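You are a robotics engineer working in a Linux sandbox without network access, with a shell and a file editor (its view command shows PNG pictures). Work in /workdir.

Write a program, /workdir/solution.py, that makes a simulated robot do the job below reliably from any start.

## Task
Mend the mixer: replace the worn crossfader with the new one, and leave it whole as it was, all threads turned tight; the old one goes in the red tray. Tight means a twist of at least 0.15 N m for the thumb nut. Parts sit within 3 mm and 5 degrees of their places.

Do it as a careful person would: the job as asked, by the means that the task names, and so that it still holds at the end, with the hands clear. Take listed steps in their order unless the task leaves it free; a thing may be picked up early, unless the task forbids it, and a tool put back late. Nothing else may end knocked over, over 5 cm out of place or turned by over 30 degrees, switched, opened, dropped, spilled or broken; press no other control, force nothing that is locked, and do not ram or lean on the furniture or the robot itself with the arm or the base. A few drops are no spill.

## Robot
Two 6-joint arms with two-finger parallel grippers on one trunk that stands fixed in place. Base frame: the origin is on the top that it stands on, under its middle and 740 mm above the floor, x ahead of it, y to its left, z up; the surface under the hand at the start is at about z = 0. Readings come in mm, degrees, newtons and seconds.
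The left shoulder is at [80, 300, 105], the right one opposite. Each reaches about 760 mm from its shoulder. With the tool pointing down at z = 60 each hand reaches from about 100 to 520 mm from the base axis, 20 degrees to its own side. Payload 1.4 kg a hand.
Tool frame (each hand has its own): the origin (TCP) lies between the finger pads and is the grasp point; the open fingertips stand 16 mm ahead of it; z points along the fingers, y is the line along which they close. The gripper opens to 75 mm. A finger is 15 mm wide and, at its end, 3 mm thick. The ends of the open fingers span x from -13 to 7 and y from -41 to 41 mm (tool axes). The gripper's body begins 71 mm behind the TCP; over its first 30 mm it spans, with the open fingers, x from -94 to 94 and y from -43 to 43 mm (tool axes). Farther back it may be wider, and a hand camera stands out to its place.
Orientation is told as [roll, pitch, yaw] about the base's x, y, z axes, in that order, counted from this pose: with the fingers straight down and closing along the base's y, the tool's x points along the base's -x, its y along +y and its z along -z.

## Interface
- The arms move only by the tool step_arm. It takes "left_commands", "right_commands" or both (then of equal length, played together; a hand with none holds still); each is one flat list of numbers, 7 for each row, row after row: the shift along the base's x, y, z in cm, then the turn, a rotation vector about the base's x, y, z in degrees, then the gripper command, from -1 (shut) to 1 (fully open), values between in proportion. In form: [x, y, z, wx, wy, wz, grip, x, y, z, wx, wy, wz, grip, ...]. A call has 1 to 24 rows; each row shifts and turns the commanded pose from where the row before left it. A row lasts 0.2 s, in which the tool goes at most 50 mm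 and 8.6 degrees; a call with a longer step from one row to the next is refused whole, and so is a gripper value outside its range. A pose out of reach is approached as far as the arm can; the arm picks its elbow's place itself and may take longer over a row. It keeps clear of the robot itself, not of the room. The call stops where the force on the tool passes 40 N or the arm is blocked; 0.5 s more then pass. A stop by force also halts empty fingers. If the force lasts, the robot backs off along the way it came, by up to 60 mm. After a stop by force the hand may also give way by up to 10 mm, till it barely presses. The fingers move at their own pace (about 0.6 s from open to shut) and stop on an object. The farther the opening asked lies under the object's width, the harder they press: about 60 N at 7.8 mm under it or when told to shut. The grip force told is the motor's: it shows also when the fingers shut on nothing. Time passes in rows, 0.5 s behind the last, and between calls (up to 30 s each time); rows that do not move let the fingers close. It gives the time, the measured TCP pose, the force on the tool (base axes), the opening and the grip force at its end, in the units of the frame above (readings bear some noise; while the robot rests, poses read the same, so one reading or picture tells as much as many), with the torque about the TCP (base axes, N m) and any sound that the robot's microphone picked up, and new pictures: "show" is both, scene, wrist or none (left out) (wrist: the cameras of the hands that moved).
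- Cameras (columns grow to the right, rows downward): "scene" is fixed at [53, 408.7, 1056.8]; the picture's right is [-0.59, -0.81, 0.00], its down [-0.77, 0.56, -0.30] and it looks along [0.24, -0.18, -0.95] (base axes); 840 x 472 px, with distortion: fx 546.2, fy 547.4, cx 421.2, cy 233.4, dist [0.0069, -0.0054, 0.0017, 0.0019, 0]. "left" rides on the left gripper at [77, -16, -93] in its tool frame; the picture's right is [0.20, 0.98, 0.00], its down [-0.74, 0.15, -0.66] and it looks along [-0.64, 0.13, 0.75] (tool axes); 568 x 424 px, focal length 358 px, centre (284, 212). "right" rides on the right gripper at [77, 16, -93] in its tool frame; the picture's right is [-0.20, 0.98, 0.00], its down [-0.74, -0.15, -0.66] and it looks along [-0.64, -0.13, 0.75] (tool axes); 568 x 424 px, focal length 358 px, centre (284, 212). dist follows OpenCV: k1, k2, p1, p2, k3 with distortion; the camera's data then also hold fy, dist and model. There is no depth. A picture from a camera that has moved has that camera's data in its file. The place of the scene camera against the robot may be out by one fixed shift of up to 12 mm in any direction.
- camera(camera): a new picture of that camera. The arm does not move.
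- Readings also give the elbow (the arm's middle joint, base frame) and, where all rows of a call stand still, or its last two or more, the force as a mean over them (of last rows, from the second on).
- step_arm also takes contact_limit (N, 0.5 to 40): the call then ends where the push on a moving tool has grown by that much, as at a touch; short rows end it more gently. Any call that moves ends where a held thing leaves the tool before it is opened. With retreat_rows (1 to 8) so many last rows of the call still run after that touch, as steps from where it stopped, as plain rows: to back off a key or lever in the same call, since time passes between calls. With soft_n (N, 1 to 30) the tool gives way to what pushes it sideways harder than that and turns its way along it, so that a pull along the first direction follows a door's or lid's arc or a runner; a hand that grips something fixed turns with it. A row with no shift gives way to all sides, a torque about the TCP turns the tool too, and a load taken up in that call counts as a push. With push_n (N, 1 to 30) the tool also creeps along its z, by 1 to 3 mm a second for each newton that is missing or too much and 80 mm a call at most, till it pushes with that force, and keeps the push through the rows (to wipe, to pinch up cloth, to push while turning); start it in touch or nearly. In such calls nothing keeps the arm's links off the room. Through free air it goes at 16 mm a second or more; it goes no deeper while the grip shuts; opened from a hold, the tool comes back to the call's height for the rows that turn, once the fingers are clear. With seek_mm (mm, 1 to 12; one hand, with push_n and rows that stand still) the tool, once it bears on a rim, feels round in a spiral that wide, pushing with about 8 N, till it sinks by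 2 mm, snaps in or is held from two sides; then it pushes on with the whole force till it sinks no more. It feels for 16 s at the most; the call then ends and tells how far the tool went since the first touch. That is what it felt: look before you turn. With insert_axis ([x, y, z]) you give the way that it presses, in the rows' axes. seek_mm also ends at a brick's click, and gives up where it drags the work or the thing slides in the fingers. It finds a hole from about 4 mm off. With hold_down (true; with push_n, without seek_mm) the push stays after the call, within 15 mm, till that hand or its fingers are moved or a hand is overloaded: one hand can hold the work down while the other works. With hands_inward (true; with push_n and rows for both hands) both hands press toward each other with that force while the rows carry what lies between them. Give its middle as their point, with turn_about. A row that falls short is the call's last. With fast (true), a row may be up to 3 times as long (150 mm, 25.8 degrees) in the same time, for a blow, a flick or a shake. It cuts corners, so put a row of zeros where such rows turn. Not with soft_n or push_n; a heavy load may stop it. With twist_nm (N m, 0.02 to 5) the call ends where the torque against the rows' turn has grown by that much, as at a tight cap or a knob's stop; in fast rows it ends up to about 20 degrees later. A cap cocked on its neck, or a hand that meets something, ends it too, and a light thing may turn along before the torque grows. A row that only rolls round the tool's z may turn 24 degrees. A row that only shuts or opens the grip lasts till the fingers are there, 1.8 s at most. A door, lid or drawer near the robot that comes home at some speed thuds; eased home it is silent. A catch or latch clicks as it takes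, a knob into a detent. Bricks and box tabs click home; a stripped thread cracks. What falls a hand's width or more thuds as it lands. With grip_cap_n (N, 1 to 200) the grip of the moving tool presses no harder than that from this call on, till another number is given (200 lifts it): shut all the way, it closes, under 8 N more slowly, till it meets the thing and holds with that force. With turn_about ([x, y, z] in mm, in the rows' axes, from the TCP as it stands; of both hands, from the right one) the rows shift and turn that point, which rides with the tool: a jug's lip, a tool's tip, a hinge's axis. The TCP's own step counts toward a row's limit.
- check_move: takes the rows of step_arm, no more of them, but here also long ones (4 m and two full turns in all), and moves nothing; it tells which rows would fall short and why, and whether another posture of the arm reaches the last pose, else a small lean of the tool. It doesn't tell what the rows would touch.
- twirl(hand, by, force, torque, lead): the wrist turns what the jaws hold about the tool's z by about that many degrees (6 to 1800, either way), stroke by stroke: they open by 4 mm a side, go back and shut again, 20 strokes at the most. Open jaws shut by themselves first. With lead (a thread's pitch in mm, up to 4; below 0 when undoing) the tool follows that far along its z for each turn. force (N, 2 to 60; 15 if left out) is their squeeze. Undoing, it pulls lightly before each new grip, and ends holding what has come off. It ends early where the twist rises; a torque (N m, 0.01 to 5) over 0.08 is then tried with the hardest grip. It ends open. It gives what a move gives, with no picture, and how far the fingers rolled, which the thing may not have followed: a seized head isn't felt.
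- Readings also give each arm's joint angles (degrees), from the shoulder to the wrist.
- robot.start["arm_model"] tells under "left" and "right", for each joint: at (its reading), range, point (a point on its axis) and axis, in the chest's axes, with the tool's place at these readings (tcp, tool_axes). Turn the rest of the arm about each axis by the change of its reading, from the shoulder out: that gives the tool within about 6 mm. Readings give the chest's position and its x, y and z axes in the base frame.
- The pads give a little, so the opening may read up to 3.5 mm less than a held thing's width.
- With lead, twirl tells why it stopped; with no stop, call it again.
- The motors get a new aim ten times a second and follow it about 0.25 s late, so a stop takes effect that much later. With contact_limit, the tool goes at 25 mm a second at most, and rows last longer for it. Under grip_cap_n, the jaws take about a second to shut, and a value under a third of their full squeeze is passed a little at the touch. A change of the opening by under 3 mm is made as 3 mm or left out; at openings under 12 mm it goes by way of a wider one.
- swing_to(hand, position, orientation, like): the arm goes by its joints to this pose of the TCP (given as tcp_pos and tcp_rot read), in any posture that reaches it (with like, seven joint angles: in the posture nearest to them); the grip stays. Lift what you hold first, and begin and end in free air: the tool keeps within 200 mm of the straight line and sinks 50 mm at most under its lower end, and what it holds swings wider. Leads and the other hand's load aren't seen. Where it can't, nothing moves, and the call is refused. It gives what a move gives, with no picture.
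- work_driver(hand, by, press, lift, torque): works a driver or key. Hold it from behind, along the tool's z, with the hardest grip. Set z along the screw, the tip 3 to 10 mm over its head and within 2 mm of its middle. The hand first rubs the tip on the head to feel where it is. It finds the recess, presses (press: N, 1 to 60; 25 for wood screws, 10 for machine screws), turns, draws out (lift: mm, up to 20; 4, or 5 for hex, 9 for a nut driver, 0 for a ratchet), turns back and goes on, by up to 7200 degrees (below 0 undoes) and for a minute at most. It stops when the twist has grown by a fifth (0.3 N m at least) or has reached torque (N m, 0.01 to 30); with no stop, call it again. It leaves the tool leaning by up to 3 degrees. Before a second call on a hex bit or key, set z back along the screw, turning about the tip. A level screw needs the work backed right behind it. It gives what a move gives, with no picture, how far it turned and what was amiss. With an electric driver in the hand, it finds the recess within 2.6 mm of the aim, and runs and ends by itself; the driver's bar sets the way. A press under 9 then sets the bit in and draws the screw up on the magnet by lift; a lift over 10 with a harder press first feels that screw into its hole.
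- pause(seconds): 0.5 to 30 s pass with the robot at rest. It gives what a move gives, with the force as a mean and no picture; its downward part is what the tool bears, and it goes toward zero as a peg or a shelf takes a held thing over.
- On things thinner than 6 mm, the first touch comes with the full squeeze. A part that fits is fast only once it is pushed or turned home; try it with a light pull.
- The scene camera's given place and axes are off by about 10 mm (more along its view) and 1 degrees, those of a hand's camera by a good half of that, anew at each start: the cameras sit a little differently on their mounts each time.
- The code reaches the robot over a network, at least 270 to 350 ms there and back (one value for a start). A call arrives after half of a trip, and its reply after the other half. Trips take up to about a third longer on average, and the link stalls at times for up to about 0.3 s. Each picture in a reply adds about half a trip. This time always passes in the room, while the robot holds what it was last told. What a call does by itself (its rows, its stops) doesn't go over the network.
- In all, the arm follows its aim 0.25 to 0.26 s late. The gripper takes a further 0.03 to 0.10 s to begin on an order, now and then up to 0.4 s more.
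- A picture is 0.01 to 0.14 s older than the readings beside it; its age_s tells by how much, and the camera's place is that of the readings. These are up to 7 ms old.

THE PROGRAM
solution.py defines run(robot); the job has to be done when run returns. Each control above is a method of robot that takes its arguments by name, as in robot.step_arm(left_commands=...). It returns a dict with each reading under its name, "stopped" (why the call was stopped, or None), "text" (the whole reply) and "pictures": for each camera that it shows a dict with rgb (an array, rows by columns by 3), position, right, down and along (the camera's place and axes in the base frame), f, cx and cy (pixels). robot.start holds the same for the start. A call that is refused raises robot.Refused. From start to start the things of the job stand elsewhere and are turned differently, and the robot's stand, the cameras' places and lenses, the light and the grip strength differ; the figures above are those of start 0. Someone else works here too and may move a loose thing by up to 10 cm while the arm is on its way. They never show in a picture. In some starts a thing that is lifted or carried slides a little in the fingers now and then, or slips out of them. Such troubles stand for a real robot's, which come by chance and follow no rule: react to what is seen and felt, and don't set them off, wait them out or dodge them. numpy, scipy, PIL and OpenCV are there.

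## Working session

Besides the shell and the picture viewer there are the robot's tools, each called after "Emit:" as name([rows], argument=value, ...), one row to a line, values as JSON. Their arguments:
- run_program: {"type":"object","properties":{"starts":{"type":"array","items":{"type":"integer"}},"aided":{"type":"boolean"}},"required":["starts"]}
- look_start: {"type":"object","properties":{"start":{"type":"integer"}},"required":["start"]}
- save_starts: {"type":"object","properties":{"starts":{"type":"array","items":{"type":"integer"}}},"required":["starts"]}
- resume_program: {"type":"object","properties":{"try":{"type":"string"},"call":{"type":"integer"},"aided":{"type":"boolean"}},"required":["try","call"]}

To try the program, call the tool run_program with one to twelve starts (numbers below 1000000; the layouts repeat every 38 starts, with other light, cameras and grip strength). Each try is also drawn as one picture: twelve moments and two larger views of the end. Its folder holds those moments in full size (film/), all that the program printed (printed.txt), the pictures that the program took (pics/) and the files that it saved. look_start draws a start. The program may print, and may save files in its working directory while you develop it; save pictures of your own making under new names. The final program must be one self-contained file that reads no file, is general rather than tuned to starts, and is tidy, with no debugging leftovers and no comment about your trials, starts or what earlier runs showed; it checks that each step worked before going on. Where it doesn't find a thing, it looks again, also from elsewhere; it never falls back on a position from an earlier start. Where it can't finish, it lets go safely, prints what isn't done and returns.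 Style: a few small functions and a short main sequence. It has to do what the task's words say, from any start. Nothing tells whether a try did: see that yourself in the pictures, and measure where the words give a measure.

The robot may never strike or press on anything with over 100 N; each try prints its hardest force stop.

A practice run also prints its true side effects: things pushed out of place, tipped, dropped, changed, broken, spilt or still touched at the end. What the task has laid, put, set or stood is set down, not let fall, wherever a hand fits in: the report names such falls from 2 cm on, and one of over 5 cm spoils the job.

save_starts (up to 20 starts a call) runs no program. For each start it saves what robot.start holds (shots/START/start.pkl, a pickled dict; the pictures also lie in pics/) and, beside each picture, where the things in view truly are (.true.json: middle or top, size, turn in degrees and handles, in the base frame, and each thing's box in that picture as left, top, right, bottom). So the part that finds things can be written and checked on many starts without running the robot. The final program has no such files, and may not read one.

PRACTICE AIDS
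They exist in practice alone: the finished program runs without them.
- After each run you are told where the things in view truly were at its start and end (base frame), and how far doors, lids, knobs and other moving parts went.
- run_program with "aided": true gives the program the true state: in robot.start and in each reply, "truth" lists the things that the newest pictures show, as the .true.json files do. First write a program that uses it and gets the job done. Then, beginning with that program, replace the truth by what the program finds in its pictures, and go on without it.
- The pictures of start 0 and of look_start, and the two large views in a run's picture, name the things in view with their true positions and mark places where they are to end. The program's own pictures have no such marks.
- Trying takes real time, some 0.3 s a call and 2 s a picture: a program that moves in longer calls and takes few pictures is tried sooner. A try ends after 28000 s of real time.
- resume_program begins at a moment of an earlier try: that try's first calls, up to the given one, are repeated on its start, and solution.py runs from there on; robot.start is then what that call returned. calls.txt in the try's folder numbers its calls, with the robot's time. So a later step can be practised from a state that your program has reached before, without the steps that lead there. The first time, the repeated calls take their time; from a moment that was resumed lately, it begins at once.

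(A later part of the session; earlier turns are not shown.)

```bash
cd /workdir && cat src/10_geometry* src/20_shapes* src/30_vision*
```

```text
"""Replace the crossfader of a scratch mixer with one arm, guided by its hand camera.

Lengths are in mm and angles in degrees. Poses are 4 x 4 matrices in the frame of the arm's
readings. These are only good locally, so every part is measured again right where it is handled.
"""
from collections import Counter, namedtuple
from copy import copy
from dataclasses import dataclass, replace
from functools import cached_property, reduce

import cv2
import numpy as np
from scipy.linalg import expm, logm
from scipy.spatial.transform import Rotation

inv = np.linalg.inv
norm = np.linalg.norm


class Trouble(Exception):
    """A step did not work out."""


# ---------------------------------------------------------------- poses

def pose(x=0.0, y=0.0, z=0.0, roll=0.0, pitch=0.0, yaw=0.0):
    matrix = np.eye(4)
    matrix[:3, :3] = Rotation.from_euler("xyz", [roll, pitch, yaw], degrees=True).as_matrix()
    matrix[:3, 3] = x, y, z
    return matrix


def to_pose(twist):
    """The pose for a shift and a rotation vector."""
    matrix = np.eye(4)
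    matrix[:3, :3] = cv2.Rodrigues(np.radians(twist[3:]))[0]
    matrix[:3, 3] = twist[:3]
    return matrix


def to_twist(matrix):
    return np.r_[matrix[:3, 3], Rotation.from_matrix(matrix[:3, :3]).as_rotvec(degrees=True)]


def step_between(a, b):
    """Shift and turn, in the base's axes, that lead from one pose to another."""
    return np.r_[b[:3, 3] - a[:3, 3], to_twist(b @ inv(a))[3:]]


def stepped(a, step):
    b = to_pose(np.r_[0, 0, 0, step[3:]]) @ a
    b[:3, 3] = a[:3, 3] + step[:3]
    return b


def steps_along(path):
    return [step_between(a, b) for a, b in zip(path, path[1:])]


def apply(matrix, points):
    """Points moved by a pose, or by each of a stack of poses."""
    shift = matrix[..., None, :3, 3] if matrix.ndim > 2 else matrix[:3, 3]
    return np.asarray(points, float) @ np.swapaxes(matrix[..., :3, :3], -1, -2) + shift


def heading(matrix):
    return np.degrees(np.arctan2(matrix[1, 0], matrix[0, 0]))


def angle_between(a, b):
    return np.degrees(np.arccos(np.clip(a @ b, -1, 1)))


DOWN = pose(pitch=180)


# ---------------------------------------------------------------- what the things look like

MAT, BOARD, RED, BLUE, BEIGE = (90, 135, 100), (45, 100, 55), (205, 45, 40), (60, 110, 205), (195, 185, 170)
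BLACK, FINGER, PANEL, CASE, SLOT = (30, 30, 32), (40, 40, 40), (48, 48, 55), (50, 55, 60), (65, 63, 60)
DECK, SILVER, WHITE = (140, 140, 150), (190, 190, 198), (225, 225, 225)
HOLE, KNURL, FLAT = (8, 8, 8), (28, 34, 30), (52, 48, 52)


class Shape:
    """Flat coloured faces, and thin dark lines printed on them."""

    def __init__(self, faces=(), lines=()):
        self.faces, self.lines = list(faces), list(lines)

    def __add__(self, other):
        return Shape(self.faces + other.faces, self.lines + other.lines)

    def at(self, place):
        faces = [(apply(place, corners), place[:3, :3] @ normal, colour) for corners, normal, colour in self.faces]
        return Shape(faces, [apply(place, line) for line in self.lines])

    def shaded(self, place, light=0.6):
        """The shape as it looks in light from above."""
        return Shape([(corners, normal, colour if place[2, :3] @ normal > 0.6 else tuple(light * np.array(colour)))
                      for corners, normal, colour in self.faces], self.lines)

    def outline(self, eye):
        """The edges that part two colours as seen from this point, and which of them are lines."""
        edges = Counter()
        for corners, normal, colour in self.faces:
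            if normal @ (eye - corners[0]) > 0:
                keys = list(map(tuple, corners.round(4).tolist()))
                edges.update((min(a, b), max(a, b), colour) for a, b in zip(keys, keys[1:] + keys[:1]))
        ends = list(dict.fromkeys(key[:2] for key, count in edges.items() if count == 1))
        return np.array(ends + self.lines), np.arange(len(ends) + len(self.lines)) >= len(ends)


def face(corners, colour):
    """A face whose corners run anticlockwise as seen from outside."""
    corners = np.array(corners, float)
    normal = np.cross(corners, np.roll(corners, -1, 0)).sum(0)
    return Shape([(corners, normal / norm(normal), colour)])


def oblong(x, y, z, length, width):
    return np.array([(x + i * length / 2, y + j * width / 2, z) for i, j in ((-1, -1), (1, -1), (1, 1), (-1, 1))])


def circle(x, y, z, diameter, corners=20):
    angles = np.arange(corners) * 2 * np.pi / corners
    return np.c_[np.cos(angles), np.sin(angles), 0 * angles] * diameter / 2 + (x, y, z)


def walls(rings, colour):
    return total(face([low[k - 1], low[k], high[k], high[k - 1]], colour)
                 for low, high in zip(rings, rings[1:]) for k in range(len(low)))


def solid(rings, colour, top=None):
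    """A body lofted through rings of corners, from the lowest up."""
    return walls(rings, colour) + face(rings[0][::-1], colour) + face(rings[-1], top or colour)


def block(x, y, low, high, length, width, colour, top=None):
    return solid([oblong(x, y, z, length, width) for z in (low, high)], colour, top)


def peg(x, y, low, high, diameter, colour, top=None, corners=20):
    return solid([circle(x, y, z, diameter, corners) for z in (low, high)], colour, top)


def total(shapes):
    return sum(shapes, Shape())


def fingers(gap):
    """The fingers and the front of the gripper's body, in the tool's frame."""
    sections = ((-66, -78.4, 3.9, 25.2), (-52.4, -66.5, 3.2, 25.2), (-10.4, -29.7, 1.1, 7.5), (16, -6.5, -0.2, 2.75))
    shape = Shape()
    for side in (1, -1):
        rings = [np.array([(back, inner, z), (6.8, inner, z), (6.8, outer, z), (back, outer, z)])
                 for z, back, inner, outer in sections]
        shape += solid([((ring + (0, gap / 2, 0)) * (1, side, 1))[::side] for ring in rings], FINGER)
    return shape


def case_shape():
    """The bare mixer: x runs across it, y to its rear."""
    rim, well, floor = oblong(0, -75, 58, 220, 150), oblong(0, -107, 58, 124, 72), oblong(0, -107, 33.3, 124, 72)
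    shape = walls([oblong(0, -75, 5, 220, 150), rim], CASE) + walls([rim, well], DECK) + walls([well, floor], CASE)
    shape += face(floor, BOARD) + block(0, 75, 5, 59.7, 220.4, 150, CASE, PANEL)
    for side in (-1, 1):
        shape += face(oblong(side * 36, -38, 58.05, 3, 52), SLOT) + block(side * 44.25, -107, 34.5, 47, 3, 27.6, WHITE)
        shape += total(block(side * 38.05, y, 34.5, 47, 9.4, 3, WHITE) for y in (-119.3, -94.7))
        for k, colour in enumerate([SILVER] * 3 + [RED]):
            knob = [circle(side * 52.1, 35.5 + 31 * k, z, diameter, 12) for z, diameter in ((61, 15), (75.4, 10.8))]
            shape += solid(knob, PANEL, colour)
        for k, colour in enumerate([(30, 90, 40)] * 5 + [(110, 90, 20)] * 2 + [(110, 25, 25)] * 2):
            shape += face(oblong(side * 6.5, 30 + 10 * k, 59.8, 6.6, 5.9), colour)
    return shape


def plate_shape():
    shape = block(0, 0, 0, 3, 218, 147, SILVER) + face(oblong(0, -32, 3.05, 58, 5), SLOT)
    marks = np.arange(-4, 5) * 6.25
    shape += Shape(lines=[np.array([(x, -38, 3.05), (x, -48.5, 3.05)]) for x in marks])
    for side in (-1, 1):
        shape += block(side * 94.3, 27.6, 3, 19.9, 10.8, 63.7, BLACK)
        shape += face(oblong(side * 36, 36.8, 3.05, 5.1, 56), SLOT) + face(oblong(side * 85, -47, 3.05, 8, 8), SLOT)
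        shape += Shape(lines=[np.array([(side * 36 + k * x, 36.85 + y, 3.05) for x in (5.5, 16.5)])
                              for y in marks for k in (-1, 1)])
    return shape


def nut_shape():
    return peg(0, 0, 0.35, 4.7, 14, BLACK, corners=16) + peg(0, 0, 4.7, 15.65, 23, BLACK, corners=24)


def loose_nut_shape():
    """A nut off its stud: its hole shows, and its flats are lighter than its knurl."""
    shape = peg(0, 0, 0.3, 15.7, 6.4, HOLE, corners=12)
    for low, high, diameter in ((0.35, 4.7, 14), (4.7, 15.65, 23)):
        rings = [circle(0, 0, z, diameter, 24) for z in (low, high)]
        shape += walls(rings, KNURL) + face(rings[0][::-1], FLAT) + face(rings[1], FLAT)
    return shape


def fader_shape(colour):
    body = block(0, 0, 0, 2, 80, 19, MAT) + block(0, 0, 2, 21.7, 83.6, 19.6, colour)
    return body + face(oblong(0, 0, 21.75, 54, 3), SLOT) + block(0, 0, 21.7, 38, 7.8, 2, SILVER)


def tray_shape():
    rim = circle(0, 0, 25, 20, 12) @ pose(yaw=-15)[:3, :3]
    rim[:, :2] += np.sign(rim[:, :2]) * (65, 45)
    return solid([rim * (0.93, 0.9, 0), rim], RED)


PALM = block(-30, 0, -100, -66, 96, 110, FINGER)


# ---------------------------------------------------------------- fitting shapes to pictures

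TINTS = (RED, BLUE, MAT, SILVER, BLACK)


class View:
    """A picture with the pose of its camera and the parts of the robot that show in it."""
    blur = 0.7

    def __init__(self, picture, camera=None, hand=()):
        self.rgb, self.hand = picture["rgb"].astype(np.float32), list(hand)
        self.lens = np.array([picture["f"], picture.get("fy", picture["f"])])
        self.centre = np.array([picture["cx"], picture["cy"]]) - 0.5
        self.matrix = np.r_[np.c_[np.diag(self.lens), self.centre], [(0, 0, 1)]]
        if picture.get("dist") is not None:
            self.rgb = cv2.undistort(self.rgb, self.matrix, np.asarray(picture["dist"], float))
        self.size = np.array(self.rgb.shape[1::-1])
        self.smooth = cv2.GaussianBlur(self.rgb, (0, 0), self.blur)
        self.camera = camera_pose(picture) if camera is None else camera

    def tone(self, rgb):
        """Colours as this view shows them."""
        return rgb

    def project(self, points):
        """Pixels of points that are given in the camera's frame."""
        return points[..., :2] / np.maximum(points[..., 2:], 1) * self.lens + self.centre

    def pixels(self, points):
        return self.project(apply(inv(self.camera), points))

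    def inside(self, pixels, margin=0):
        return ((pixels >= margin) & (pixels <= self.size - 1 - margin)).all(-1)

    def overhead(self, image, corner, cell, count):
        """An image of this view, laid onto a square grid that starts at a pose."""
        plane = (inv(self.camera) @ corner)[:3, [0, 1, 3]] * (cell, cell, 1)
        return cv2.warpPerspective(image, self.matrix @ plane, (count, count), flags=cv2.WARP_INVERSE_MAP)

    def toned(self, tone, blur):
        view = copy(self)
        view.tone, view.blur = tone, blur
        view.rgb = view.smooth = cv2.GaussianBlur(tone(self.rgb), (0, 0), blur)
        return view

    @property
    def plain(self):
        return self

    @cached_property
    def hues(self):
        """This view without its brightness, and so without shadows."""
        return self.toned(lambda rgb: 1000 * (rgb + 4) / (rgb + 4).sum(-1, keepdims=True), 1.8)

    @cached_property
    def lifted(self):
        """This view with its dark parts brought out."""
        return self.toned(lambda rgb: 70 * np.log(rgb + 3), 1.0)

    @cached_property
    def coarse(self):
        """This view at a quarter of its size, in which a fit reaches farther."""
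        (f, fy), (cx, cy) = self.lens / 4, (self.centre + 0.5) / 4
        rgb = cv2.resize(self.rgb, None, fx=0.25, fy=0.25, interpolation=cv2.INTER_AREA)
        return View(dict(rgb=rgb, f=f, fy=fy, cx=cx, cy=cy), self.camera, self.hand)

    @cached_property
    def tints(self):
        """For each of the tints, where the picture may show it. The mat sets the white balance."""
        soft = cv2.GaussianBlur(self.rgb, (0, 0), 1.2) + 4
        r, g, b = np.moveaxis(soft, -1, 0)
        green = (g > 1.15 * r) & (g > 1.08 * b) & (g > 50)
        masks = tints_of(soft * MAT / np.median(soft[green], 0) if green.mean() > 0.03 else soft)
        masks[TINTS.index(BLUE)] |= (b > 200) & (b > r + 25) & (b > g + 5)
        return masks

    def votes(self, tint, others, beside=True):
        """1 where the picture has this tint, -1 where it has not, 0 where a known thing is in the way.

        For what may lie on the other things, not beside them, only their parts of this tint are in the way.
        """
        colours, _, owner = render(self, self.hand + others)
        hidden = (owner >= 0) & (beside | (owner < len(self.hand)) | tints_of(colours)[TINTS.index(tint)])
        hidden = cv2.dilate(hidden.astype(np.uint8), np.ones((5, 5)))
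        return np.where(self.tints[TINTS.index(tint)], 1, -1).astype(np.float32) * (1 - hidden)


def tints_of(rgb):
    r, g, b = np.moveaxis(rgb, -1, 0)
    red, blue = r > 1.5 * np.maximum(g, b), (b > 1.3 * g) & (b > 1.7 * r) & (b > 42)
    green = (g > 1.25 * r) & (g > 1.13 * b) & (g < 2.4 * r) & (g > 35)
    grey = ~(red | blue | green)
    return np.array([red, blue, green, grey & (g > 95), grey & (g < 120)])


def camera_pose(picture):
    matrix = np.eye(4)
    axes = np.column_stack([picture["right"], picture["down"], picture["along"]])
    matrix[:3, :3] = Rotation.from_matrix(axes).as_matrix()
    matrix[:3, 3] = picture["position"]
    return matrix


def sample(image, pixels):
    grid = pixels.reshape(len(pixels), -1, 2).astype(np.float32)
    values = cv2.remap(image, grid, None, cv2.INTER_LINEAR, borderMode=cv2.BORDER_REPLICATE)
    return values.reshape(pixels.shape[:-1] + image.shape[2:])


def relief(image, width):
    """The span of an image's values around each pixel."""
    return cv2.morphologyEx(image, cv2.MORPH_GRADIENT, np.ones((width, width)))


def clip_near(corners, near=15):
    """The part of a polygon that lies in front of the camera."""
    if corners[:, 2].min() >= near:
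        return corners
    kept = []
    for a, b in zip(corners, np.roll(corners, -1, 0)):
        if a[2] >= near:
            kept.append(a)
        if (a[2] >= near) != (b[2] >= near):
            kept.append(a + (b - a) * (near - a[2]) / (b[2] - a[2]))
    return np.array(kept)


def render(view, things):
    """Flat colours, inverse depth and the index of the thing seen, for (shape, pose) pairs."""
    width, height = view.size
    colours = np.full((height, width, 3), MAT, np.float32)
    nearness = np.zeros((height, width), np.float32)
    owner = np.full((height, width), -1, np.int8)
    us, vs = ((np.arange(n, dtype=np.float32) - c) / f for n, c, f in zip(view.size, view.centre, view.lens))
    for index, (shape, place) in enumerate(things):
        local = inv(view.camera) @ place
        for corners, normal, colour in shape.faces:
            corners, normal = apply(local, corners), local[:3, :3] @ normal
            distance = normal @ corners[0]
            if distance > -0.1 or corners[:, 2].max() < 16:
                continue
            outline = view.project(clip_near(corners))
            u0, v0 = np.clip(outline.min(0), 0, view.size).astype(int)
            u1, v1 = np.clip(outline.max(0) + 2, 0, view.size).astype(int)
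            if u0 >= u1 or v0 >= v1:
                continue
            mask = np.zeros((v1 - v0, u1 - u0), np.uint8)
            cv2.fillPoly(mask, [((outline - (u0, v0)) * 16).round().astype(np.int32)], 1, shift=4)
            a, b, c = normal / distance
            near = np.minimum(a * us[u0:u1] + b * vs[v0:v1, None] + c, 1 / max(corners[:, 2].min(), 15))
            box = np.s_[v0:v1, u0:u1]
            won = (mask > 0) & (near > nearness[box])
            colours[box][won], nearness[box][won], owner[box][won] = colour, near[won], index
    return colours, nearness, owner


class Edges:
    """Points on those edges of a shape that should show in a view, with the contrast across them."""

    def __init__(self, view, shape, place, others, faint):
        local, shape = inv(view.camera) @ place, shape.shaded(place)
        self.ends, thin = shape.outline(inv(local)[:3, 3])
        spans = norm(np.diff(view.project(apply(local, self.ends)), axis=1)[:, 0], axis=1)
        counts = np.clip((spans / 5).round(), 1, 70).astype(int)
        which = np.repeat(np.arange(len(counts)), counts)
        share = np.concatenate([(np.arange(n) + 0.5) / n for n in counts])[:, None]
        self.ends, self.thin, self.share = self.ends[which], thin[which], share
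        self.points = self.ends[:, 0] * (1 - share) + self.ends[:, 1] * share
        self.contrast = np.zeros_like(self.points)
        seen, pixels, normals = self.projected(view, local)
        colours, nearness, owner = render(view, [(shape, place), *others])
        sides = pixels[:, None] + normals[:, None] * np.array([-2.2, 0, 2.2])[:, None]
        u, v = np.clip(sides.round(), 0, view.size - 1).astype(int).T
        depth = 1 / np.maximum(nearness[v, u], 1e-5)
        before, on, after = view.tone(colours[v, u])
        self.contrast = np.where(self.thin[:, None], on, after - before)
        covered = (owner[v, u] > 0) & (depth < seen[:, 2] - 2)
        strong = norm(self.contrast, axis=1) > np.where(self.thin, 150, faint)
        keep = (seen[:, 2] > 20) & view.inside(pixels, 3) & (depth[1] > seen[:, 2] * 0.98 - 1)
        keep &= ~covered.any(0) & (owner[v, u] == 0).any(0) & strong
        for name in ("ends", "thin", "share", "points", "contrast"):
            setattr(self, name, getattr(self, name)[keep])
        self.contrast /= norm(self.contrast, axis=1, keepdims=True)

    def projected(self, view, local):
        """The points in the camera's frame, their pixels and the edges' normals in the picture."""
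        seen = apply(local, self.points)
        pixels = view.project(seen)
        along = view.project(seen + 0.01 * (self.ends[:, 1] - self.ends[:, 0]) @ local[:3, :3].T) - pixels
        along /= norm(along, axis=1, keepdims=True) + 1e-12
        return seen, pixels, along[:, ::-1] * (-1, 1)

    def match(self, view, pixels, normals, reach):
        """How far across each edge the picture shows it, and how clearly (0 to 1)."""
        offsets = np.arange(-reach - 2, reach + 2.1, 0.5)
        across = pixels[:, None] + normals[:, None] * offsets[:, None]
        along = normals[:, None, ::-1] * (1.5, -1.5)
        colour = sum(sample(view.smooth, across + k * along) for k in (-1, 0, 1)) / 3
        profile = np.einsum("nkc,nc->nk", colour, self.contrast)
        rise = profile[:, 6:-2] - profile[:, 2:-6]
        dip = (profile[:, 8:] + profile[:, :-8] - 2 * profile[:, 4:-4]) * 0.7
        response = np.where(self.thin[:, None], dip, rise)
        offsets = offsets[4:-4]
        middle = response[:, 1:-1]
        peaks = (middle >= response[:, :-2]) & (middle > response[:, 2:]) & (middle > 0)
        best = (peaks * np.abs(middle) * np.exp(-0.5 * (offsets[1:-1] / reach) ** 2)).argmax(1)
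        rows = np.arange(len(best))
        left, top, right = (response[rows, best + k] for k in (0, 1, 2))
        found = offsets[best + 1] + np.clip(0.25 * (right - left) / (2 * top - left - right + 1e-6), -0.5, 0.5)
        return found, peaks[rows, best] * top ** 2 / (top ** 2 + 12 ** 2)

    def best_shifts(self, view, local, reach, count):
        """The shifts in the picture at which the edges fit best, with their scores."""
        _, pixels, normals = self.projected(view, local)
        chosen = np.arange(0, len(pixels), len(pixels) // 250 + 1)
        steps = np.arange(-reach, reach + 1, 2.0)
        shifts = np.stack(np.meshgrid(steps, steps), -1).reshape(-1, 2)
        spots, across = pixels[chosen, None] + shifts, normals[chosen, None] * 2.5
        soft = cv2.GaussianBlur(view.rgb, (0, 0), 1.6)
        rise = np.einsum("nkc,nc->nk", sample(soft, spots + across) - sample(soft, spots - across), self.contrast[chosen])
        score = (rise / (np.abs(rise) + 25) * view.inside(spots)).mean(0).reshape(len(steps), -1)
        peaks = np.flatnonzero(score >= cv2.dilate(score, np.ones((5, 5))))
        return [(score.flat[k], shifts[k]) for k in peaks[np.argsort(-score.flat[peaks])[:count]]]


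def refine(view, edges, place, guess, spread, reaches):
    """Least squares on the edges, held toward a guess; gives the pose and the share that fits."""
    for reach in reaches:
        local = inv(view.camera) @ place
        seen, pixels, normals = edges.projected(view, local)
        offsets, clarity = edges.match(view, pixels, normals, reach)
        clarity = clarity * view.inside(pixels, 2)
        pull = normals * view.lens / seen[:, 2:]
        pull = np.c_[pull, -(pull * seen[:, :2]).sum(1) / seen[:, 2]] @ local[:3, :3]
        jacobian = np.c_[pull, np.radians(np.cross(edges.points, pull))]
        drift, step = to_twist(inv(guess) @ place), np.zeros(6)
        prior = 1 / np.square(spread)
        for scale in (reach / 2, reach / 3, reach / 4, reach / 4):
            weight = 0.5 * clarity / (1 + ((offsets - jacobian @ step) / scale) ** 2) ** 2
            weighted = jacobian.T * weight
            step = np.linalg.solve(weighted @ jacobian + np.diag(prior), weighted @ offsets - prior * drift)
        place = place @ to_pose(step)
    return place, np.mean(clarity * np.exp(-0.5 * ((offsets - jacobian @ step) / (0.5 + 0.57 * view.blur)) ** 2))


def fit(view, shape, guess, spread, others=(), search=0, faint=30):
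    """The pose of a shape near a guess, and how well it fits (0 to 1).

    spread tells the guess's doubt along and about the shape's axes; search, in pixels, lets the
    shape be sought that far from where the guess shows it; edges of less contrast than faint are left out.
    Printed lines only count at the end, because one scale mark looks like the next.
    """
    edges = Edges(view, Shape(shape.faces), guess, others, faint)
    if len(edges.points) < 8:
        return guess, 0.0
    local = inv(view.camera) @ guess
    middle = apply(local, edges.points).mean(0)
    shifts = [shift for _, shift in edges.best_shifts(view, local, search, 3)] if search else []
    trials = []
    for shift in [np.zeros(2), *shifts]:
        moved = pose(*(view.camera[:3, :3] @ np.r_[shift * middle[2] / view.lens, 0])) @ guess
        trials.append(refine(view, edges, moved, guess, spread, (8, 8, 6, 6, 4, 4, 3) if search else (5, 4, 3)))
    place = max(trials, key=lambda trial: trial[1])[0]
    edges = Edges(view, shape, place, others, faint)
    if len(edges.points) < 8:
        return guess, 0.0
    return refine(view, edges, place, guess, spread, (4, 3, 2.5, 2.5))
```

```bash
cd /workdir && cat src/40_arm* src/50_things*
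```

```text
# ---------------------------------------------------------------- the arms

SHOULDER, UPPER_ARM, FOREARM, WRIST_LINK, HAND = (20, 0, 105), 264, 252.2, 75, (44, 0, 164)
SHAKE = np.array([-0.5, 0.5, -0.5, 1, -1, -1])
STILL = np.zeros(6)
FELL_SHORT = "a pose is out of reach"


class Arm:
    """An arm's reach, readings and moves. A posture lists its joints' angles from the base out."""

    def __init__(self, robot, side):
        self.robot, self.side, self.reply, self.opening, self.sounds = robot, side, robot.start, 75, ""
        foot = np.add(robot.start["arm_model"][side]["point"][0], robot.start["chest position"])
        self.base = pose(*foot[:2])
        self.inward = -np.sign(foot[1])
        swing = sorted((173 * self.inward, -148 * self.inward))
        self.limits = np.array([swing, (-88, 118), (10, 161), (-74, 101.5), (-88, 88), (-118, 118)]).T
        self.mount = inv(self.tool) @ camera_pose(robot.start["pictures"][side])
        self.aim, self.droop, self.residue, self.hitch = self.tool, STILL, STILL, None

    def read(self, name):
        return self.reply[f"{self.side}_{name}"]

    @property
    def tool(self):
        return pose(*self.read("tcp_pos"), *self.read("tcp_rot")) @ DOWN

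    def tool_at(self, posture):
        swing, shoulder, elbow, wrist, sway, roll = posture
        return (self.base @ pose(yaw=swing) @ pose(*SHOULDER, pitch=shoulder) @ pose(z=UPPER_ARM, pitch=elbow)
                @ pose(z=FOREARM, pitch=wrist) @ pose(z=WRIST_LINK, roll=sway) @ pose(yaw=roll) @ pose(*HAND))

    def posture(self, tools):
        wrists = inv(self.base) @ np.asarray(tools) @ inv(pose(*HAND))
        x, y, z = np.moveaxis(wrists[..., :3, 3], -1, 0)
        swing = np.arctan2(y, x)
        cos, sin = np.cos(swing)[..., None], np.sin(swing)[..., None]
        outward = cos * wrists[..., 0, :3] + sin * wrists[..., 1, :3]
        across = cos * wrists[..., 1, :3] - sin * wrists[..., 0, :3]
        pitch = np.arctan2(outward[..., 2], wrists[..., 2, 2]) % (2 * np.pi)
        far = np.hypot(x, y) - SHOULDER[0] - WRIST_LINK * np.sin(pitch)
        high = z - SHOULDER[2] - WRIST_LINK * np.cos(pitch)
        elbow = np.arccos(np.clip((far ** 2 + high ** 2 - UPPER_ARM ** 2 - FOREARM ** 2) / (2 * UPPER_ARM * FOREARM), -1, 1))
        shoulder = np.arctan2(far, high) - np.arctan2(FOREARM * np.sin(elbow), UPPER_ARM + FOREARM * np.cos(elbow))
        sway, roll = np.arcsin(np.clip(-across[..., 2], -1, 1)), np.arctan2(across[..., 0], across[..., 1])
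        return np.degrees(np.stack([swing, shoulder, elbow, pitch - shoulder - elbow, sway, roll], -1))

    def slack(self, tools):
        """How many degrees the joints have to spare at these poses; below 0 they are out of reach."""
        posture = self.posture(tools)
        return np.minimum(posture - self.limits[0], self.limits[1] - posture).min(-1)

    def commands(self, steps):
        rows = [np.r_[step[:3] / 10, step[3:], self.opening / 37.5 - 1] for step in steps]
        return {f"{self.side}_commands": np.ravel(rows).tolist()}

    def reaches(self, path, onward=()):
        """Whether the rest of the robot lets the arm follow a path and go on through a few more poses."""
        picks = np.unique(np.linspace(0, len(path) - 1, 24 - len(onward)).round().astype(int))
        steps = steps_along([self.tool, *np.array(path)[picks], *onward])
        try:
            return "would meet" not in self.robot.check_move(**self.commands(steps))["text"]
        except self.robot.Refused:
            return True

    def play(self, steps, look=False, **options):
        """Runs steps of shift and turn; tells whether they ran to their end.

        Rows count in tenths of a mm and of a degree, so what rounding leaves over is carried on.
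        """
        sums = self.residue + np.cumsum(steps, 0)
        steps, self.residue = np.diff(sums.round(1), axis=0, prepend=0), sums[-1] - sums[-1].round(1)
        for first in range(0, len(steps), 24):
            part, show = steps[first:first + 24], "wrist" if look and first + 24 >= len(steps) else "none"
            try:
                self.reply = self.robot.step_arm(**self.commands(part), show=show, **options)
            except self.robot.Refused as refusal:
                raise Trouble(f"a move was refused ({refusal})")
            self.sounds += str(self.reply.get("heard"))
            self.hitch = self.reply["stopped"] or ("out of reach" in self.reply["text"] and FELL_SHORT)
            self.aim = self.tool if self.hitch else reduce(stepped, part, self.aim)
            if self.hitch:
                return False
        return True

    def run(self, steps, look=False, **options):
        if not self.play(steps, look, **options):
            raise Trouble(self.hitch)

    def relax(self, lower=0):
        """Takes the aim back to where the tool is, or a little lower, so that it hardly presses."""
        self.play(split(step_between(self.aim, pose(z=-lower) @ stepped(self.tool, self.droop)), 8))

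    def free_joints(self):
        """Takes a joint that is stuck at its end off it, by one small turn about the fingertips."""
        if self.slack(self.aim) < 0.5:
            turns = 5 * np.r_[np.eye(6)[3:], -np.eye(6)[3:]]
            self.play([max(turns, key=lambda turn: self.slack(stepped(self.aim, turn)))])

    def aims(self, postures):
        return [self.tool_at(posture) for posture in np.clip(postures, self.limits[0] + 0.5, self.limits[1] - 0.5)]

    def follow(self, path, look=False, settle=False, pace=35):
        """Moves through poses; settle ends with a fading shake, which takes the joints' friction out."""
        postures = self.posture(path) + self.posture(self.aim) - self.posture(self.tool)
        steps = [row for step in steps_along([self.aim, *self.aims(postures)]) for row in split(step, pace)]
        if settle:
            shares = np.r_[0, np.linspace(1, 0, 9) * (-1) ** np.arange(9)]
            steps += steps_along(self.aims(postures[-1] + np.outer(shares, SHAKE)))
        self.run(steps + [STILL] * look, look)
        if settle:
            self.droop = step_between(self.tool, self.aim)

    def rise(self, height, pace=6):
        """Moves the aim up or down; tells how far the tool followed."""
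        before = self.tool[2, 3]
        self.run(split(np.r_[0, 0, height, 0, 0, 0], pace))
        return self.tool[2, 3] - before

    def set_opening(self, opening, **options):
        self.opening = min(opening, 75)
        self.play([STILL], **options)

    def swept(self, start, goal):
        """The poses on the way from one pose to another when all joints turn evenly."""
        first, last = self.posture([start, goal])
        count = int(np.abs(last - first).max() / 5) + 2
        return [self.tool_at(posture) for posture in np.linspace(first, last, count)[1:]]

    def bearing(self, point):
        x, y, _ = apply(inv(self.base), point)
        return np.degrees(np.arctan2(y, x)), np.hypot(x, y)

    def lookout(self, swing, radius=120):
        """A high pose near the arm's foot, with the camera looking outward."""
        return self.base @ pose(yaw=np.clip(swing, *self.limits[:, 0] * 0.95)) @ pose(radius, 0, 150) @ DOWN

    def scan(self, swings):
        """The views from lookouts at these swings toward the other arm."""
        views = []
        for swing in swings:
            self.follow(self.swept(self.tool, self.lookout(swing * self.inward)), look=True)
            views.append(self.view())
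        return views

    def view(self):
        if self.side not in self.reply["pictures"]:
            self.play([STILL], look=True)
        hand = fingers(self.read("finger_gap")) + PALM
        return View(self.reply["pictures"][self.side], self.tool @ self.mount, [(hand, self.tool)])

    def calibrate(self, views):
        """Corrects the camera's mount by the open fingers, which stand out in the mean of these views."""
        mean = View({**self.robot.start["pictures"][self.side], "rgb": np.mean([v.rgb for v in views], 0)}, self.mount)
        trials = [fit(mean, fingers(75), pose(4 * k, 0, -5 * k), (5, 5, 5, 0.3, 0.3, 0.3), search=30) for k in (-1, 0, 1)]
        self.mount = inv(max(trials, key=lambda trial: trial[1])[0]) @ self.mount
        for view in views:
            view.camera = view.hand[0][1] @ self.mount


def split(step, pace):
    count = int(max(norm(step[:3]) / pace, norm(step[3:]) / 8)) + 1
    return [step / count] * count


# ---------------------------------------------------------------- the things of the job

UPRIGHT = pose()
HALF_TURNS, ANY_TURN = (0, 180), range(0, 360, 15)


@dataclass
class Grip:
    """A pose of the hand on a thing. Its cost grows when it has failed; stroke is how far it turns a nut."""
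    pose: np.ndarray
    width: float
    lean: float
    cost: float = 0
    stroke: float = 0


def grips(tips, yaws, width, leans=(0, 10, -10, 20, -20, 30, -30), frame=UPRIGHT, cants=(0,)):
    """Grips with the fingertips at a point, leaning about the line along which they close or canted across it."""
    return [Grip(frame @ pose(*tips, cant, 0, yaw) @ pose(pitch=lean) @ pose(z=16) @ DOWN, width, abs(lean) + 3 * abs(cant))
            for yaw in yaws for lean in leans for cant in cants]


def rolled(size, angle):
    """The pose in which a box meets the ground when it is rolled about its length."""
    turn = pose(roll=-angle)
    return pose(z=np.abs(turn[2, :3]) @ size / 2) @ turn @ pose(z=-size[2] / 2)


def stands(place):
    return place[2, 2] > 0.75


class Thing:
    """Something on the bench. Its frame lies in the middle of its foot.

    turns are those that leave it looking the same, rolls the ways it can lie, and from a roll of short
    it drops upright. seat is its place in the mixer, and entry the height over the seat at which it
    still hangs free. body is its look in the fingers' shadow and closeup its look on the mat, in views
    of these tones. slip tells how far it may be off in a grip, along and about the tool's axes.
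    A part is lost from when it has fallen or is missed till it is touched again.
    """
    shape = body = closeup = tint = seat = place = None
    grips, side_grips, turns, rolls, tones, lost = (), (), HALF_TURNS, (0,), ("plain",), False
    short, entry, sag, raised, least_score = 18, 0, 0, 0, 0.6
    slip = (2, 0.1, 0.5, 0.05, 1, 0.05)

    def __init__(self, name, size, **traits):
        self.name, self.size = name, np.array(size, float)
        vars(self).update(traits)
        self.rests = [rolled(self.size, roll) for roll in self.rolls]

    @property
    def small(self):
        """Whether the thing is too small for one picture to tell its distance well."""
        return self.size.max() < 40

    @property
    def level(self):
        return apply(self.place, self.points)[:, 2].min()

    @property
    def middle(self):
        return apply(self.place, (0, 0, self.size[2] / 2))

    @property
    def rest(self):
        """The way of lying that is nearest to the thing's pose."""
        return max(self.rests, key=lambda rest: rest[2, :3] @ self.place[2, :3])

    @property
    def askew(self):
        return angle_between(self.rest[2, :3], self.place[2, :3]) > 11

    @property
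    def levelled(self):
        """The thing's place on the mat, without the errors in its tilt and height."""
        return pose(*self.middle[:2], yaw=heading(self.place)) @ self.rest

    def grips_at(self, place):
        return self.grips if stands(place) else self.side_grips

    def patch(self, rest):
        """The middle and the extent of what shows in the thing's tint when it rests that way."""
        return apply(rest, (0, 0, self.size[2] / 2)), np.abs(rest[:3, :3]) @ self.size

    @property
    def points(self):
        xs, ys = (np.linspace(-length / 2, length / 2, int(length / 30) + 2) for length in self.size[:2])
        return np.array([(x, y, z) for x in xs for y in ys for z in (0, self.size[2])])

    def distance(self, points):
        return outside(points, self.place, self.size)


def outside(points, place, size):
    """How far points lie outside a box that stands at a place."""
    beyond = np.abs(apply(inv(place @ pose(z=size[2] / 2)), points)) - np.divide(size, 2)
    return norm(np.maximum(beyond, 0), axis=-1) + np.minimum(beyond.max(-1), 0)


def small_part(name, size, rolls, **traits):
    """A part that is rolled back upright in steps, held across its length."""
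    ways = [grips((0, 0, 5), (90, 270), 23.4, (0, 18, -18, 36, -36), inv(rolled(size, roll))) for roll in rolls[1:]]
    return Thing(name, size, rolls=rolls, side_grips=sum(ways, []), **traits)


def cap(name, colour, seat):
    ways = grips((0, 0, 5), (0, 180), 13.5) + grips((0, 0, 5), (90, 270), 23.4)
    body, stripe = block(0, 0, 0.3, 17.8, 23.4, 13.4, colour), face(oblong(0, 0, 18.1, 21.5, 2.5), WHITE)
    return small_part(name, (24, 14, 18), (0, 90, 180), shape=body + stripe, body=body, tint=colour,
                      tones=("plain", "lifted"), grips=ways, seat=seat, entry=13)


def nut(name, seat):
    ways = [replace(grip, stroke=stroke, cost=cost) for stroke, cost in ((135, 0), (75, 25)) for grip in grips((0, 0, 6), ANY_TURN, 23.4)]
    return small_part(name, (24, 24, 16), (0, 46, 90, 180), shape=nut_shape(), closeup=loose_nut_shape(), tint=BLACK,
                      tones=["lifted"], grips=ways, seat=seat, entry=19, turns=ANY_TURN)


def crossfader(name, colour, tint):
    """Upright it is gripped across its width, on its side by its lever or across its height."""
    size = (84, 20, 22)
    lying = inv(rolled(size, 90))
    ways = grips((0, 19.5, 7.5), [90], 7.8, [37], lying)
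    for x, yaw in ((17, 0), (-17, 180)):
        ways += grips((x, 0, 5), [yaw], 21.4, frame=lying)
        ways += grips((x, 0, 10), [yaw], 23.5, range(-24, 25, 8), lying, (14, -14, 19, -19, 24, -24))
    return Thing(name, size, shape=fader_shape(colour), tint=tint, tones=("plain", "hues"), rolls=(0, 90), short=8,
                 grips=grips((0, 0, 9), HALF_TURNS, 19.1), side_grips=ways, seat=pose(0, -107, 35), entry=16,
                 slip=(2, 0.1, 2, 0.05, 2, 0.05))


def red_tray():
    return Thing("red tray", (150, 110, 25), shape=tray_shape(), tint=RED)


class Mixer(Thing):
    """The case with the parts that sit on it."""

    def __init__(self):
        super().__init__("mixer", (220, 300, 81), tint=SILVER, turns=[0], least_score=0.25, case=case_shape())
        ribs = grips((-94.3, 9, 6), (90, 270), 11.6) + grips((94.3, 9, 6), (90, 270), 11.6)
        self.plate = Thing("face plate", (218, 147, 20), shape=plate_shape(), tint=SILVER, grips=ribs, turns=[0],
                           seat=pose(0, -75, 58), entry=23, sag=10, least_score=0.25, slip=(2, 0.5, 2, 1.5, 4, 1))
        self.caps = [cap("left cap", BLACK, pose(-36, -38, 63)), cap("right cap", BLACK, pose(36, -38, 63)),
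                     cap("red cap", RED, pose(0, -107, 63, yaw=90))]
        self.nuts = [nut("left nut", pose(-85, -122, 61)), nut("right nut", pose(85, -122, 61))]
        self.fader = crossfader("worn crossfader", BEIGE, SILVER)
        self.parts = [self.fader, self.plate, *self.nuts, *self.caps]

    @property
    def shape(self):
        hidden = self.parts[:1] if self.plate in self.parts else []
        return self.case + total(part.shape.at(pose(z=part.raised) @ part.seat) for part in self.parts if part not in hidden)

    def patch(self, rest):
        return self.plate.patch(self.plate.seat @ pose(z=-7))

    def distance(self, points):
        boxes = ((0, (220, 300, 61)), (-75, (200, 125, 81)), (82, (120, 110, 76)))
        return np.min([outside(points, self.place @ pose(y=y), size) for y, size in boxes], 0)


# ---------------------------------------------------------------- finding things

def merit(view, shape, place, others):
    """How well a shape's pixels have the right tints, each tint counting for itself; less where few of them show."""
    colours, _, owner = render(view, [(shape.shaded(place, 0), place), *view.hand, *others])
    colours, (red, blue, green, light, dark) = colours[owner == 0], view.tints[:, owner == 0]
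    wanted = np.r_[tints_of(colours) & colours.any(1), [~colours.any(1)]]
    right = [red, blue, green, np.maximum(light, 0.6 * dark), np.maximum(dark, 0.4 * light), ~green]
    counts = wanted.sum(1)
    shares = (wanted * right).sum(1) / np.sqrt(counts + 20)
    return shares.sum() / (counts / np.sqrt(counts + 20) + 0.1).sum() * min(len(colours) / 3000, 1) ** 0.15


def blankness(view, thing, place):
    """1 where a thing's faces are blank in the picture, less where a stripe, slot or hole shows that the pose does not explain."""
    colours, _, owner = render(view, [((thing.closeup or thing.shape).shaded(place), place), *view.hand])
    flat = (owner == 0) & (relief(colours[..., 1] + 300.0 * owner, 7) == 0)
    return max(1 - 3 * (relief(view.lifted.rgb.mean(-1), 3)[flat] > 25).sum() / (flat.sum() + 50), 0.5)


def flips(thing, rest):
    """The turns that change the look of a thing that rests this way, but not the patch it covers."""
    return [0] if 180 in thing.turns and abs(rest[2, 2]) > 0.9 else HALF_TURNS


def sightings(view, votes, thing, middle, radius):
    """The poses at which a patch of the thing's size gets the most votes, with their scores."""
    for rest in thing.rests:
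        centre, extent = thing.patch(rest)
        cell = max(extent[:2].min() / 20, radius / 200)
        inner = (extent[:2] / cell / 2).round().astype(int) * 2 + 1
        outer = inner + 2 * (inner.min() // 4 + 1)
        peaks = []
        for yaw in range(0, 180, 6):
            corner = pose(*middle[:2], middle[2] + centre[2], yaw=yaw) @ pose(-radius, -radius)
            grid = view.overhead(votes, corner, cell, int(2 * radius / cell))
            inside, around = (cv2.boxFilter(grid, -1, box.tolist(), None, (-1, -1), False, cv2.BORDER_CONSTANT) for box in (inner, outer))
            scores = inside / inner.prod() - 0.5 * (around - inside) / (outer.prod() - inner.prod())
            for _ in range(3):
                _, score, _, spot = cv2.minMaxLoc(scores)
                peaks.append((score, corner @ pose(*np.multiply(spot, cell))))
                cv2.circle(scores, spot, int(inner.max()), -1, -1)
        kept = []
        for score, place in sorted(peaks, key=lambda peak: -peak[0]):
            known = [norm((place - k)[:2, 3]) < 0.6 * extent.max() and abs(place[0, :2] @ k[0, :2]) > 0.7 for k in kept]
            if score > thing.least_score and len(kept) < 4 and not any(known):
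                kept.append(place)
                yield from ((score, place @ pose(yaw=flip) @ pose(*-centre) @ rest) for flip in flips(thing, rest))


def measure(view, thing, guess, doubt, others, search, centre=UPRIGHT):
    """The pose of a thing near a guess, and how sure it is (0 to 1).

    doubt tells how far the guess may be off at a centre on the thing: across, up, in tilt and in turn.
    A picture hardly tells the distance of a small thing or the roll of a slim one, so these are kept.
    """
    guess, shape = guess @ centre, (thing.closeup or thing.shape).at(inv(centre))
    (across, up, tilt, turn), upright = doubt, np.abs(guess[2, :3])
    up = 0.1 if thing.small and not thing.lost else up
    tilt = np.where([np.delete(thing.size, k).max() < 40 for k in range(3)], 0.1, tilt)
    spread = np.r_[across + (up - across) * upright, tilt + (turn - tilt) * upright]
    trials = [fit(getattr(view, tone), shape, guess, spread, view.hand + others, search) for tone in thing.tones]
    return max(((place @ inv(centre), quality * merit(view, shape, place, others)) for place, quality in trials),
               key=lambda trial: trial[1])


def home_in(view, thing, place, others):
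    """Measures a thing from a rough guess; gives its pose and a score, which is 0 if it is not there."""
    doubt, least = ((20, 15, 15, 7), 0.38 if thing.small else 0.5) if thing.lost else ((20, 7, 1.5, 7), 0.3)
    stages = [(view.coarse, 14, 0.1), (view.coarse, 6, 0.2)] if thing.size.max() > 100 else []
    for image, search, needed in stages + [(view, 24, 0.15), (view, 8, least)]:
        place, score = measure(image, thing, place, doubt, [] if thing.lost else others, search)
        if score < needed:
            return place, 0
    return place, score


def old_guesses(views, thing):
    """Poses, each with a view, for a thing that is where it was or has just tipped over."""
    spot = pose(*thing.middle[:2], thing.level, yaw=heading(thing.place))
    tipped = [spot @ pose(yaw=flip) @ rest for rest in thing.rests for flip in flips(thing, rest) if flip or rest is not thing.rest]
    return [(place, view) for view in views for place in [thing.place, *tipped]]


def new_guesses(views, thing, others):
    """Poses, each with a view, from patches of a thing's tint. A lost part may also lie on the mixer."""
    middles, radius, found = [(250, 0, 0)], 600, []
    if thing.place is not None:
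        middles = [np.r_[thing.middle[:2], level] for level in ((0, 60) if thing.lost else [thing.level])]
        radius = 450 if thing.lost else 130 + thing.size.max() / 2
    for view in views:
        votes = view.votes(thing.tint, others, beside=not thing.lost)
        found += [(score, place, view) for middle in middles for score, place in sightings(view, votes, thing, middle, radius)]
    yield from (entry[1:] for entry in sorted(found, key=lambda entry: -entry[0])[:60 if thing.lost else 40])


def likelihood(view, thing, place):
    """How much a pose counts: less in the scene camera, far from where the thing was, or lying another way."""
    weight = (1 if view.hand else 0.6) * (blankness(view, thing, place) if len(thing.rests) > 1 else 1)
    if thing.place is None:
        return weight
    near = thing.lost or norm((place - thing.place)[:2, 3]) < 25 + thing.size.max()
    return weight * (1 if near else 0.6) * (1 - (0.1 if thing.lost else 0.18) * (1 - place[:3, 2] @ thing.place[:3, 2]))


def find(views, thing, others=(), taken=()):
    """The pose at which a thing is most surely seen in these views, away from some points; or None."""
    others, best = list(others), (0, None)
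    for guesses in ([] if thing.place is None else old_guesses(views, thing), new_guesses(views, thing, others)):
        for guess, view in guesses:
            place, score = home_in(view, thing, guess, others)
            if score > best[0] and all(norm((place[:3, 3] - point)[:2]) > 25 for point in taken):
                best = max(best, (score * likelihood(view, thing, place), place), key=lambda trial: trial[0])
        if best[0] > (0.42 if thing.small else 0.55):
            break
    return best[1]
```

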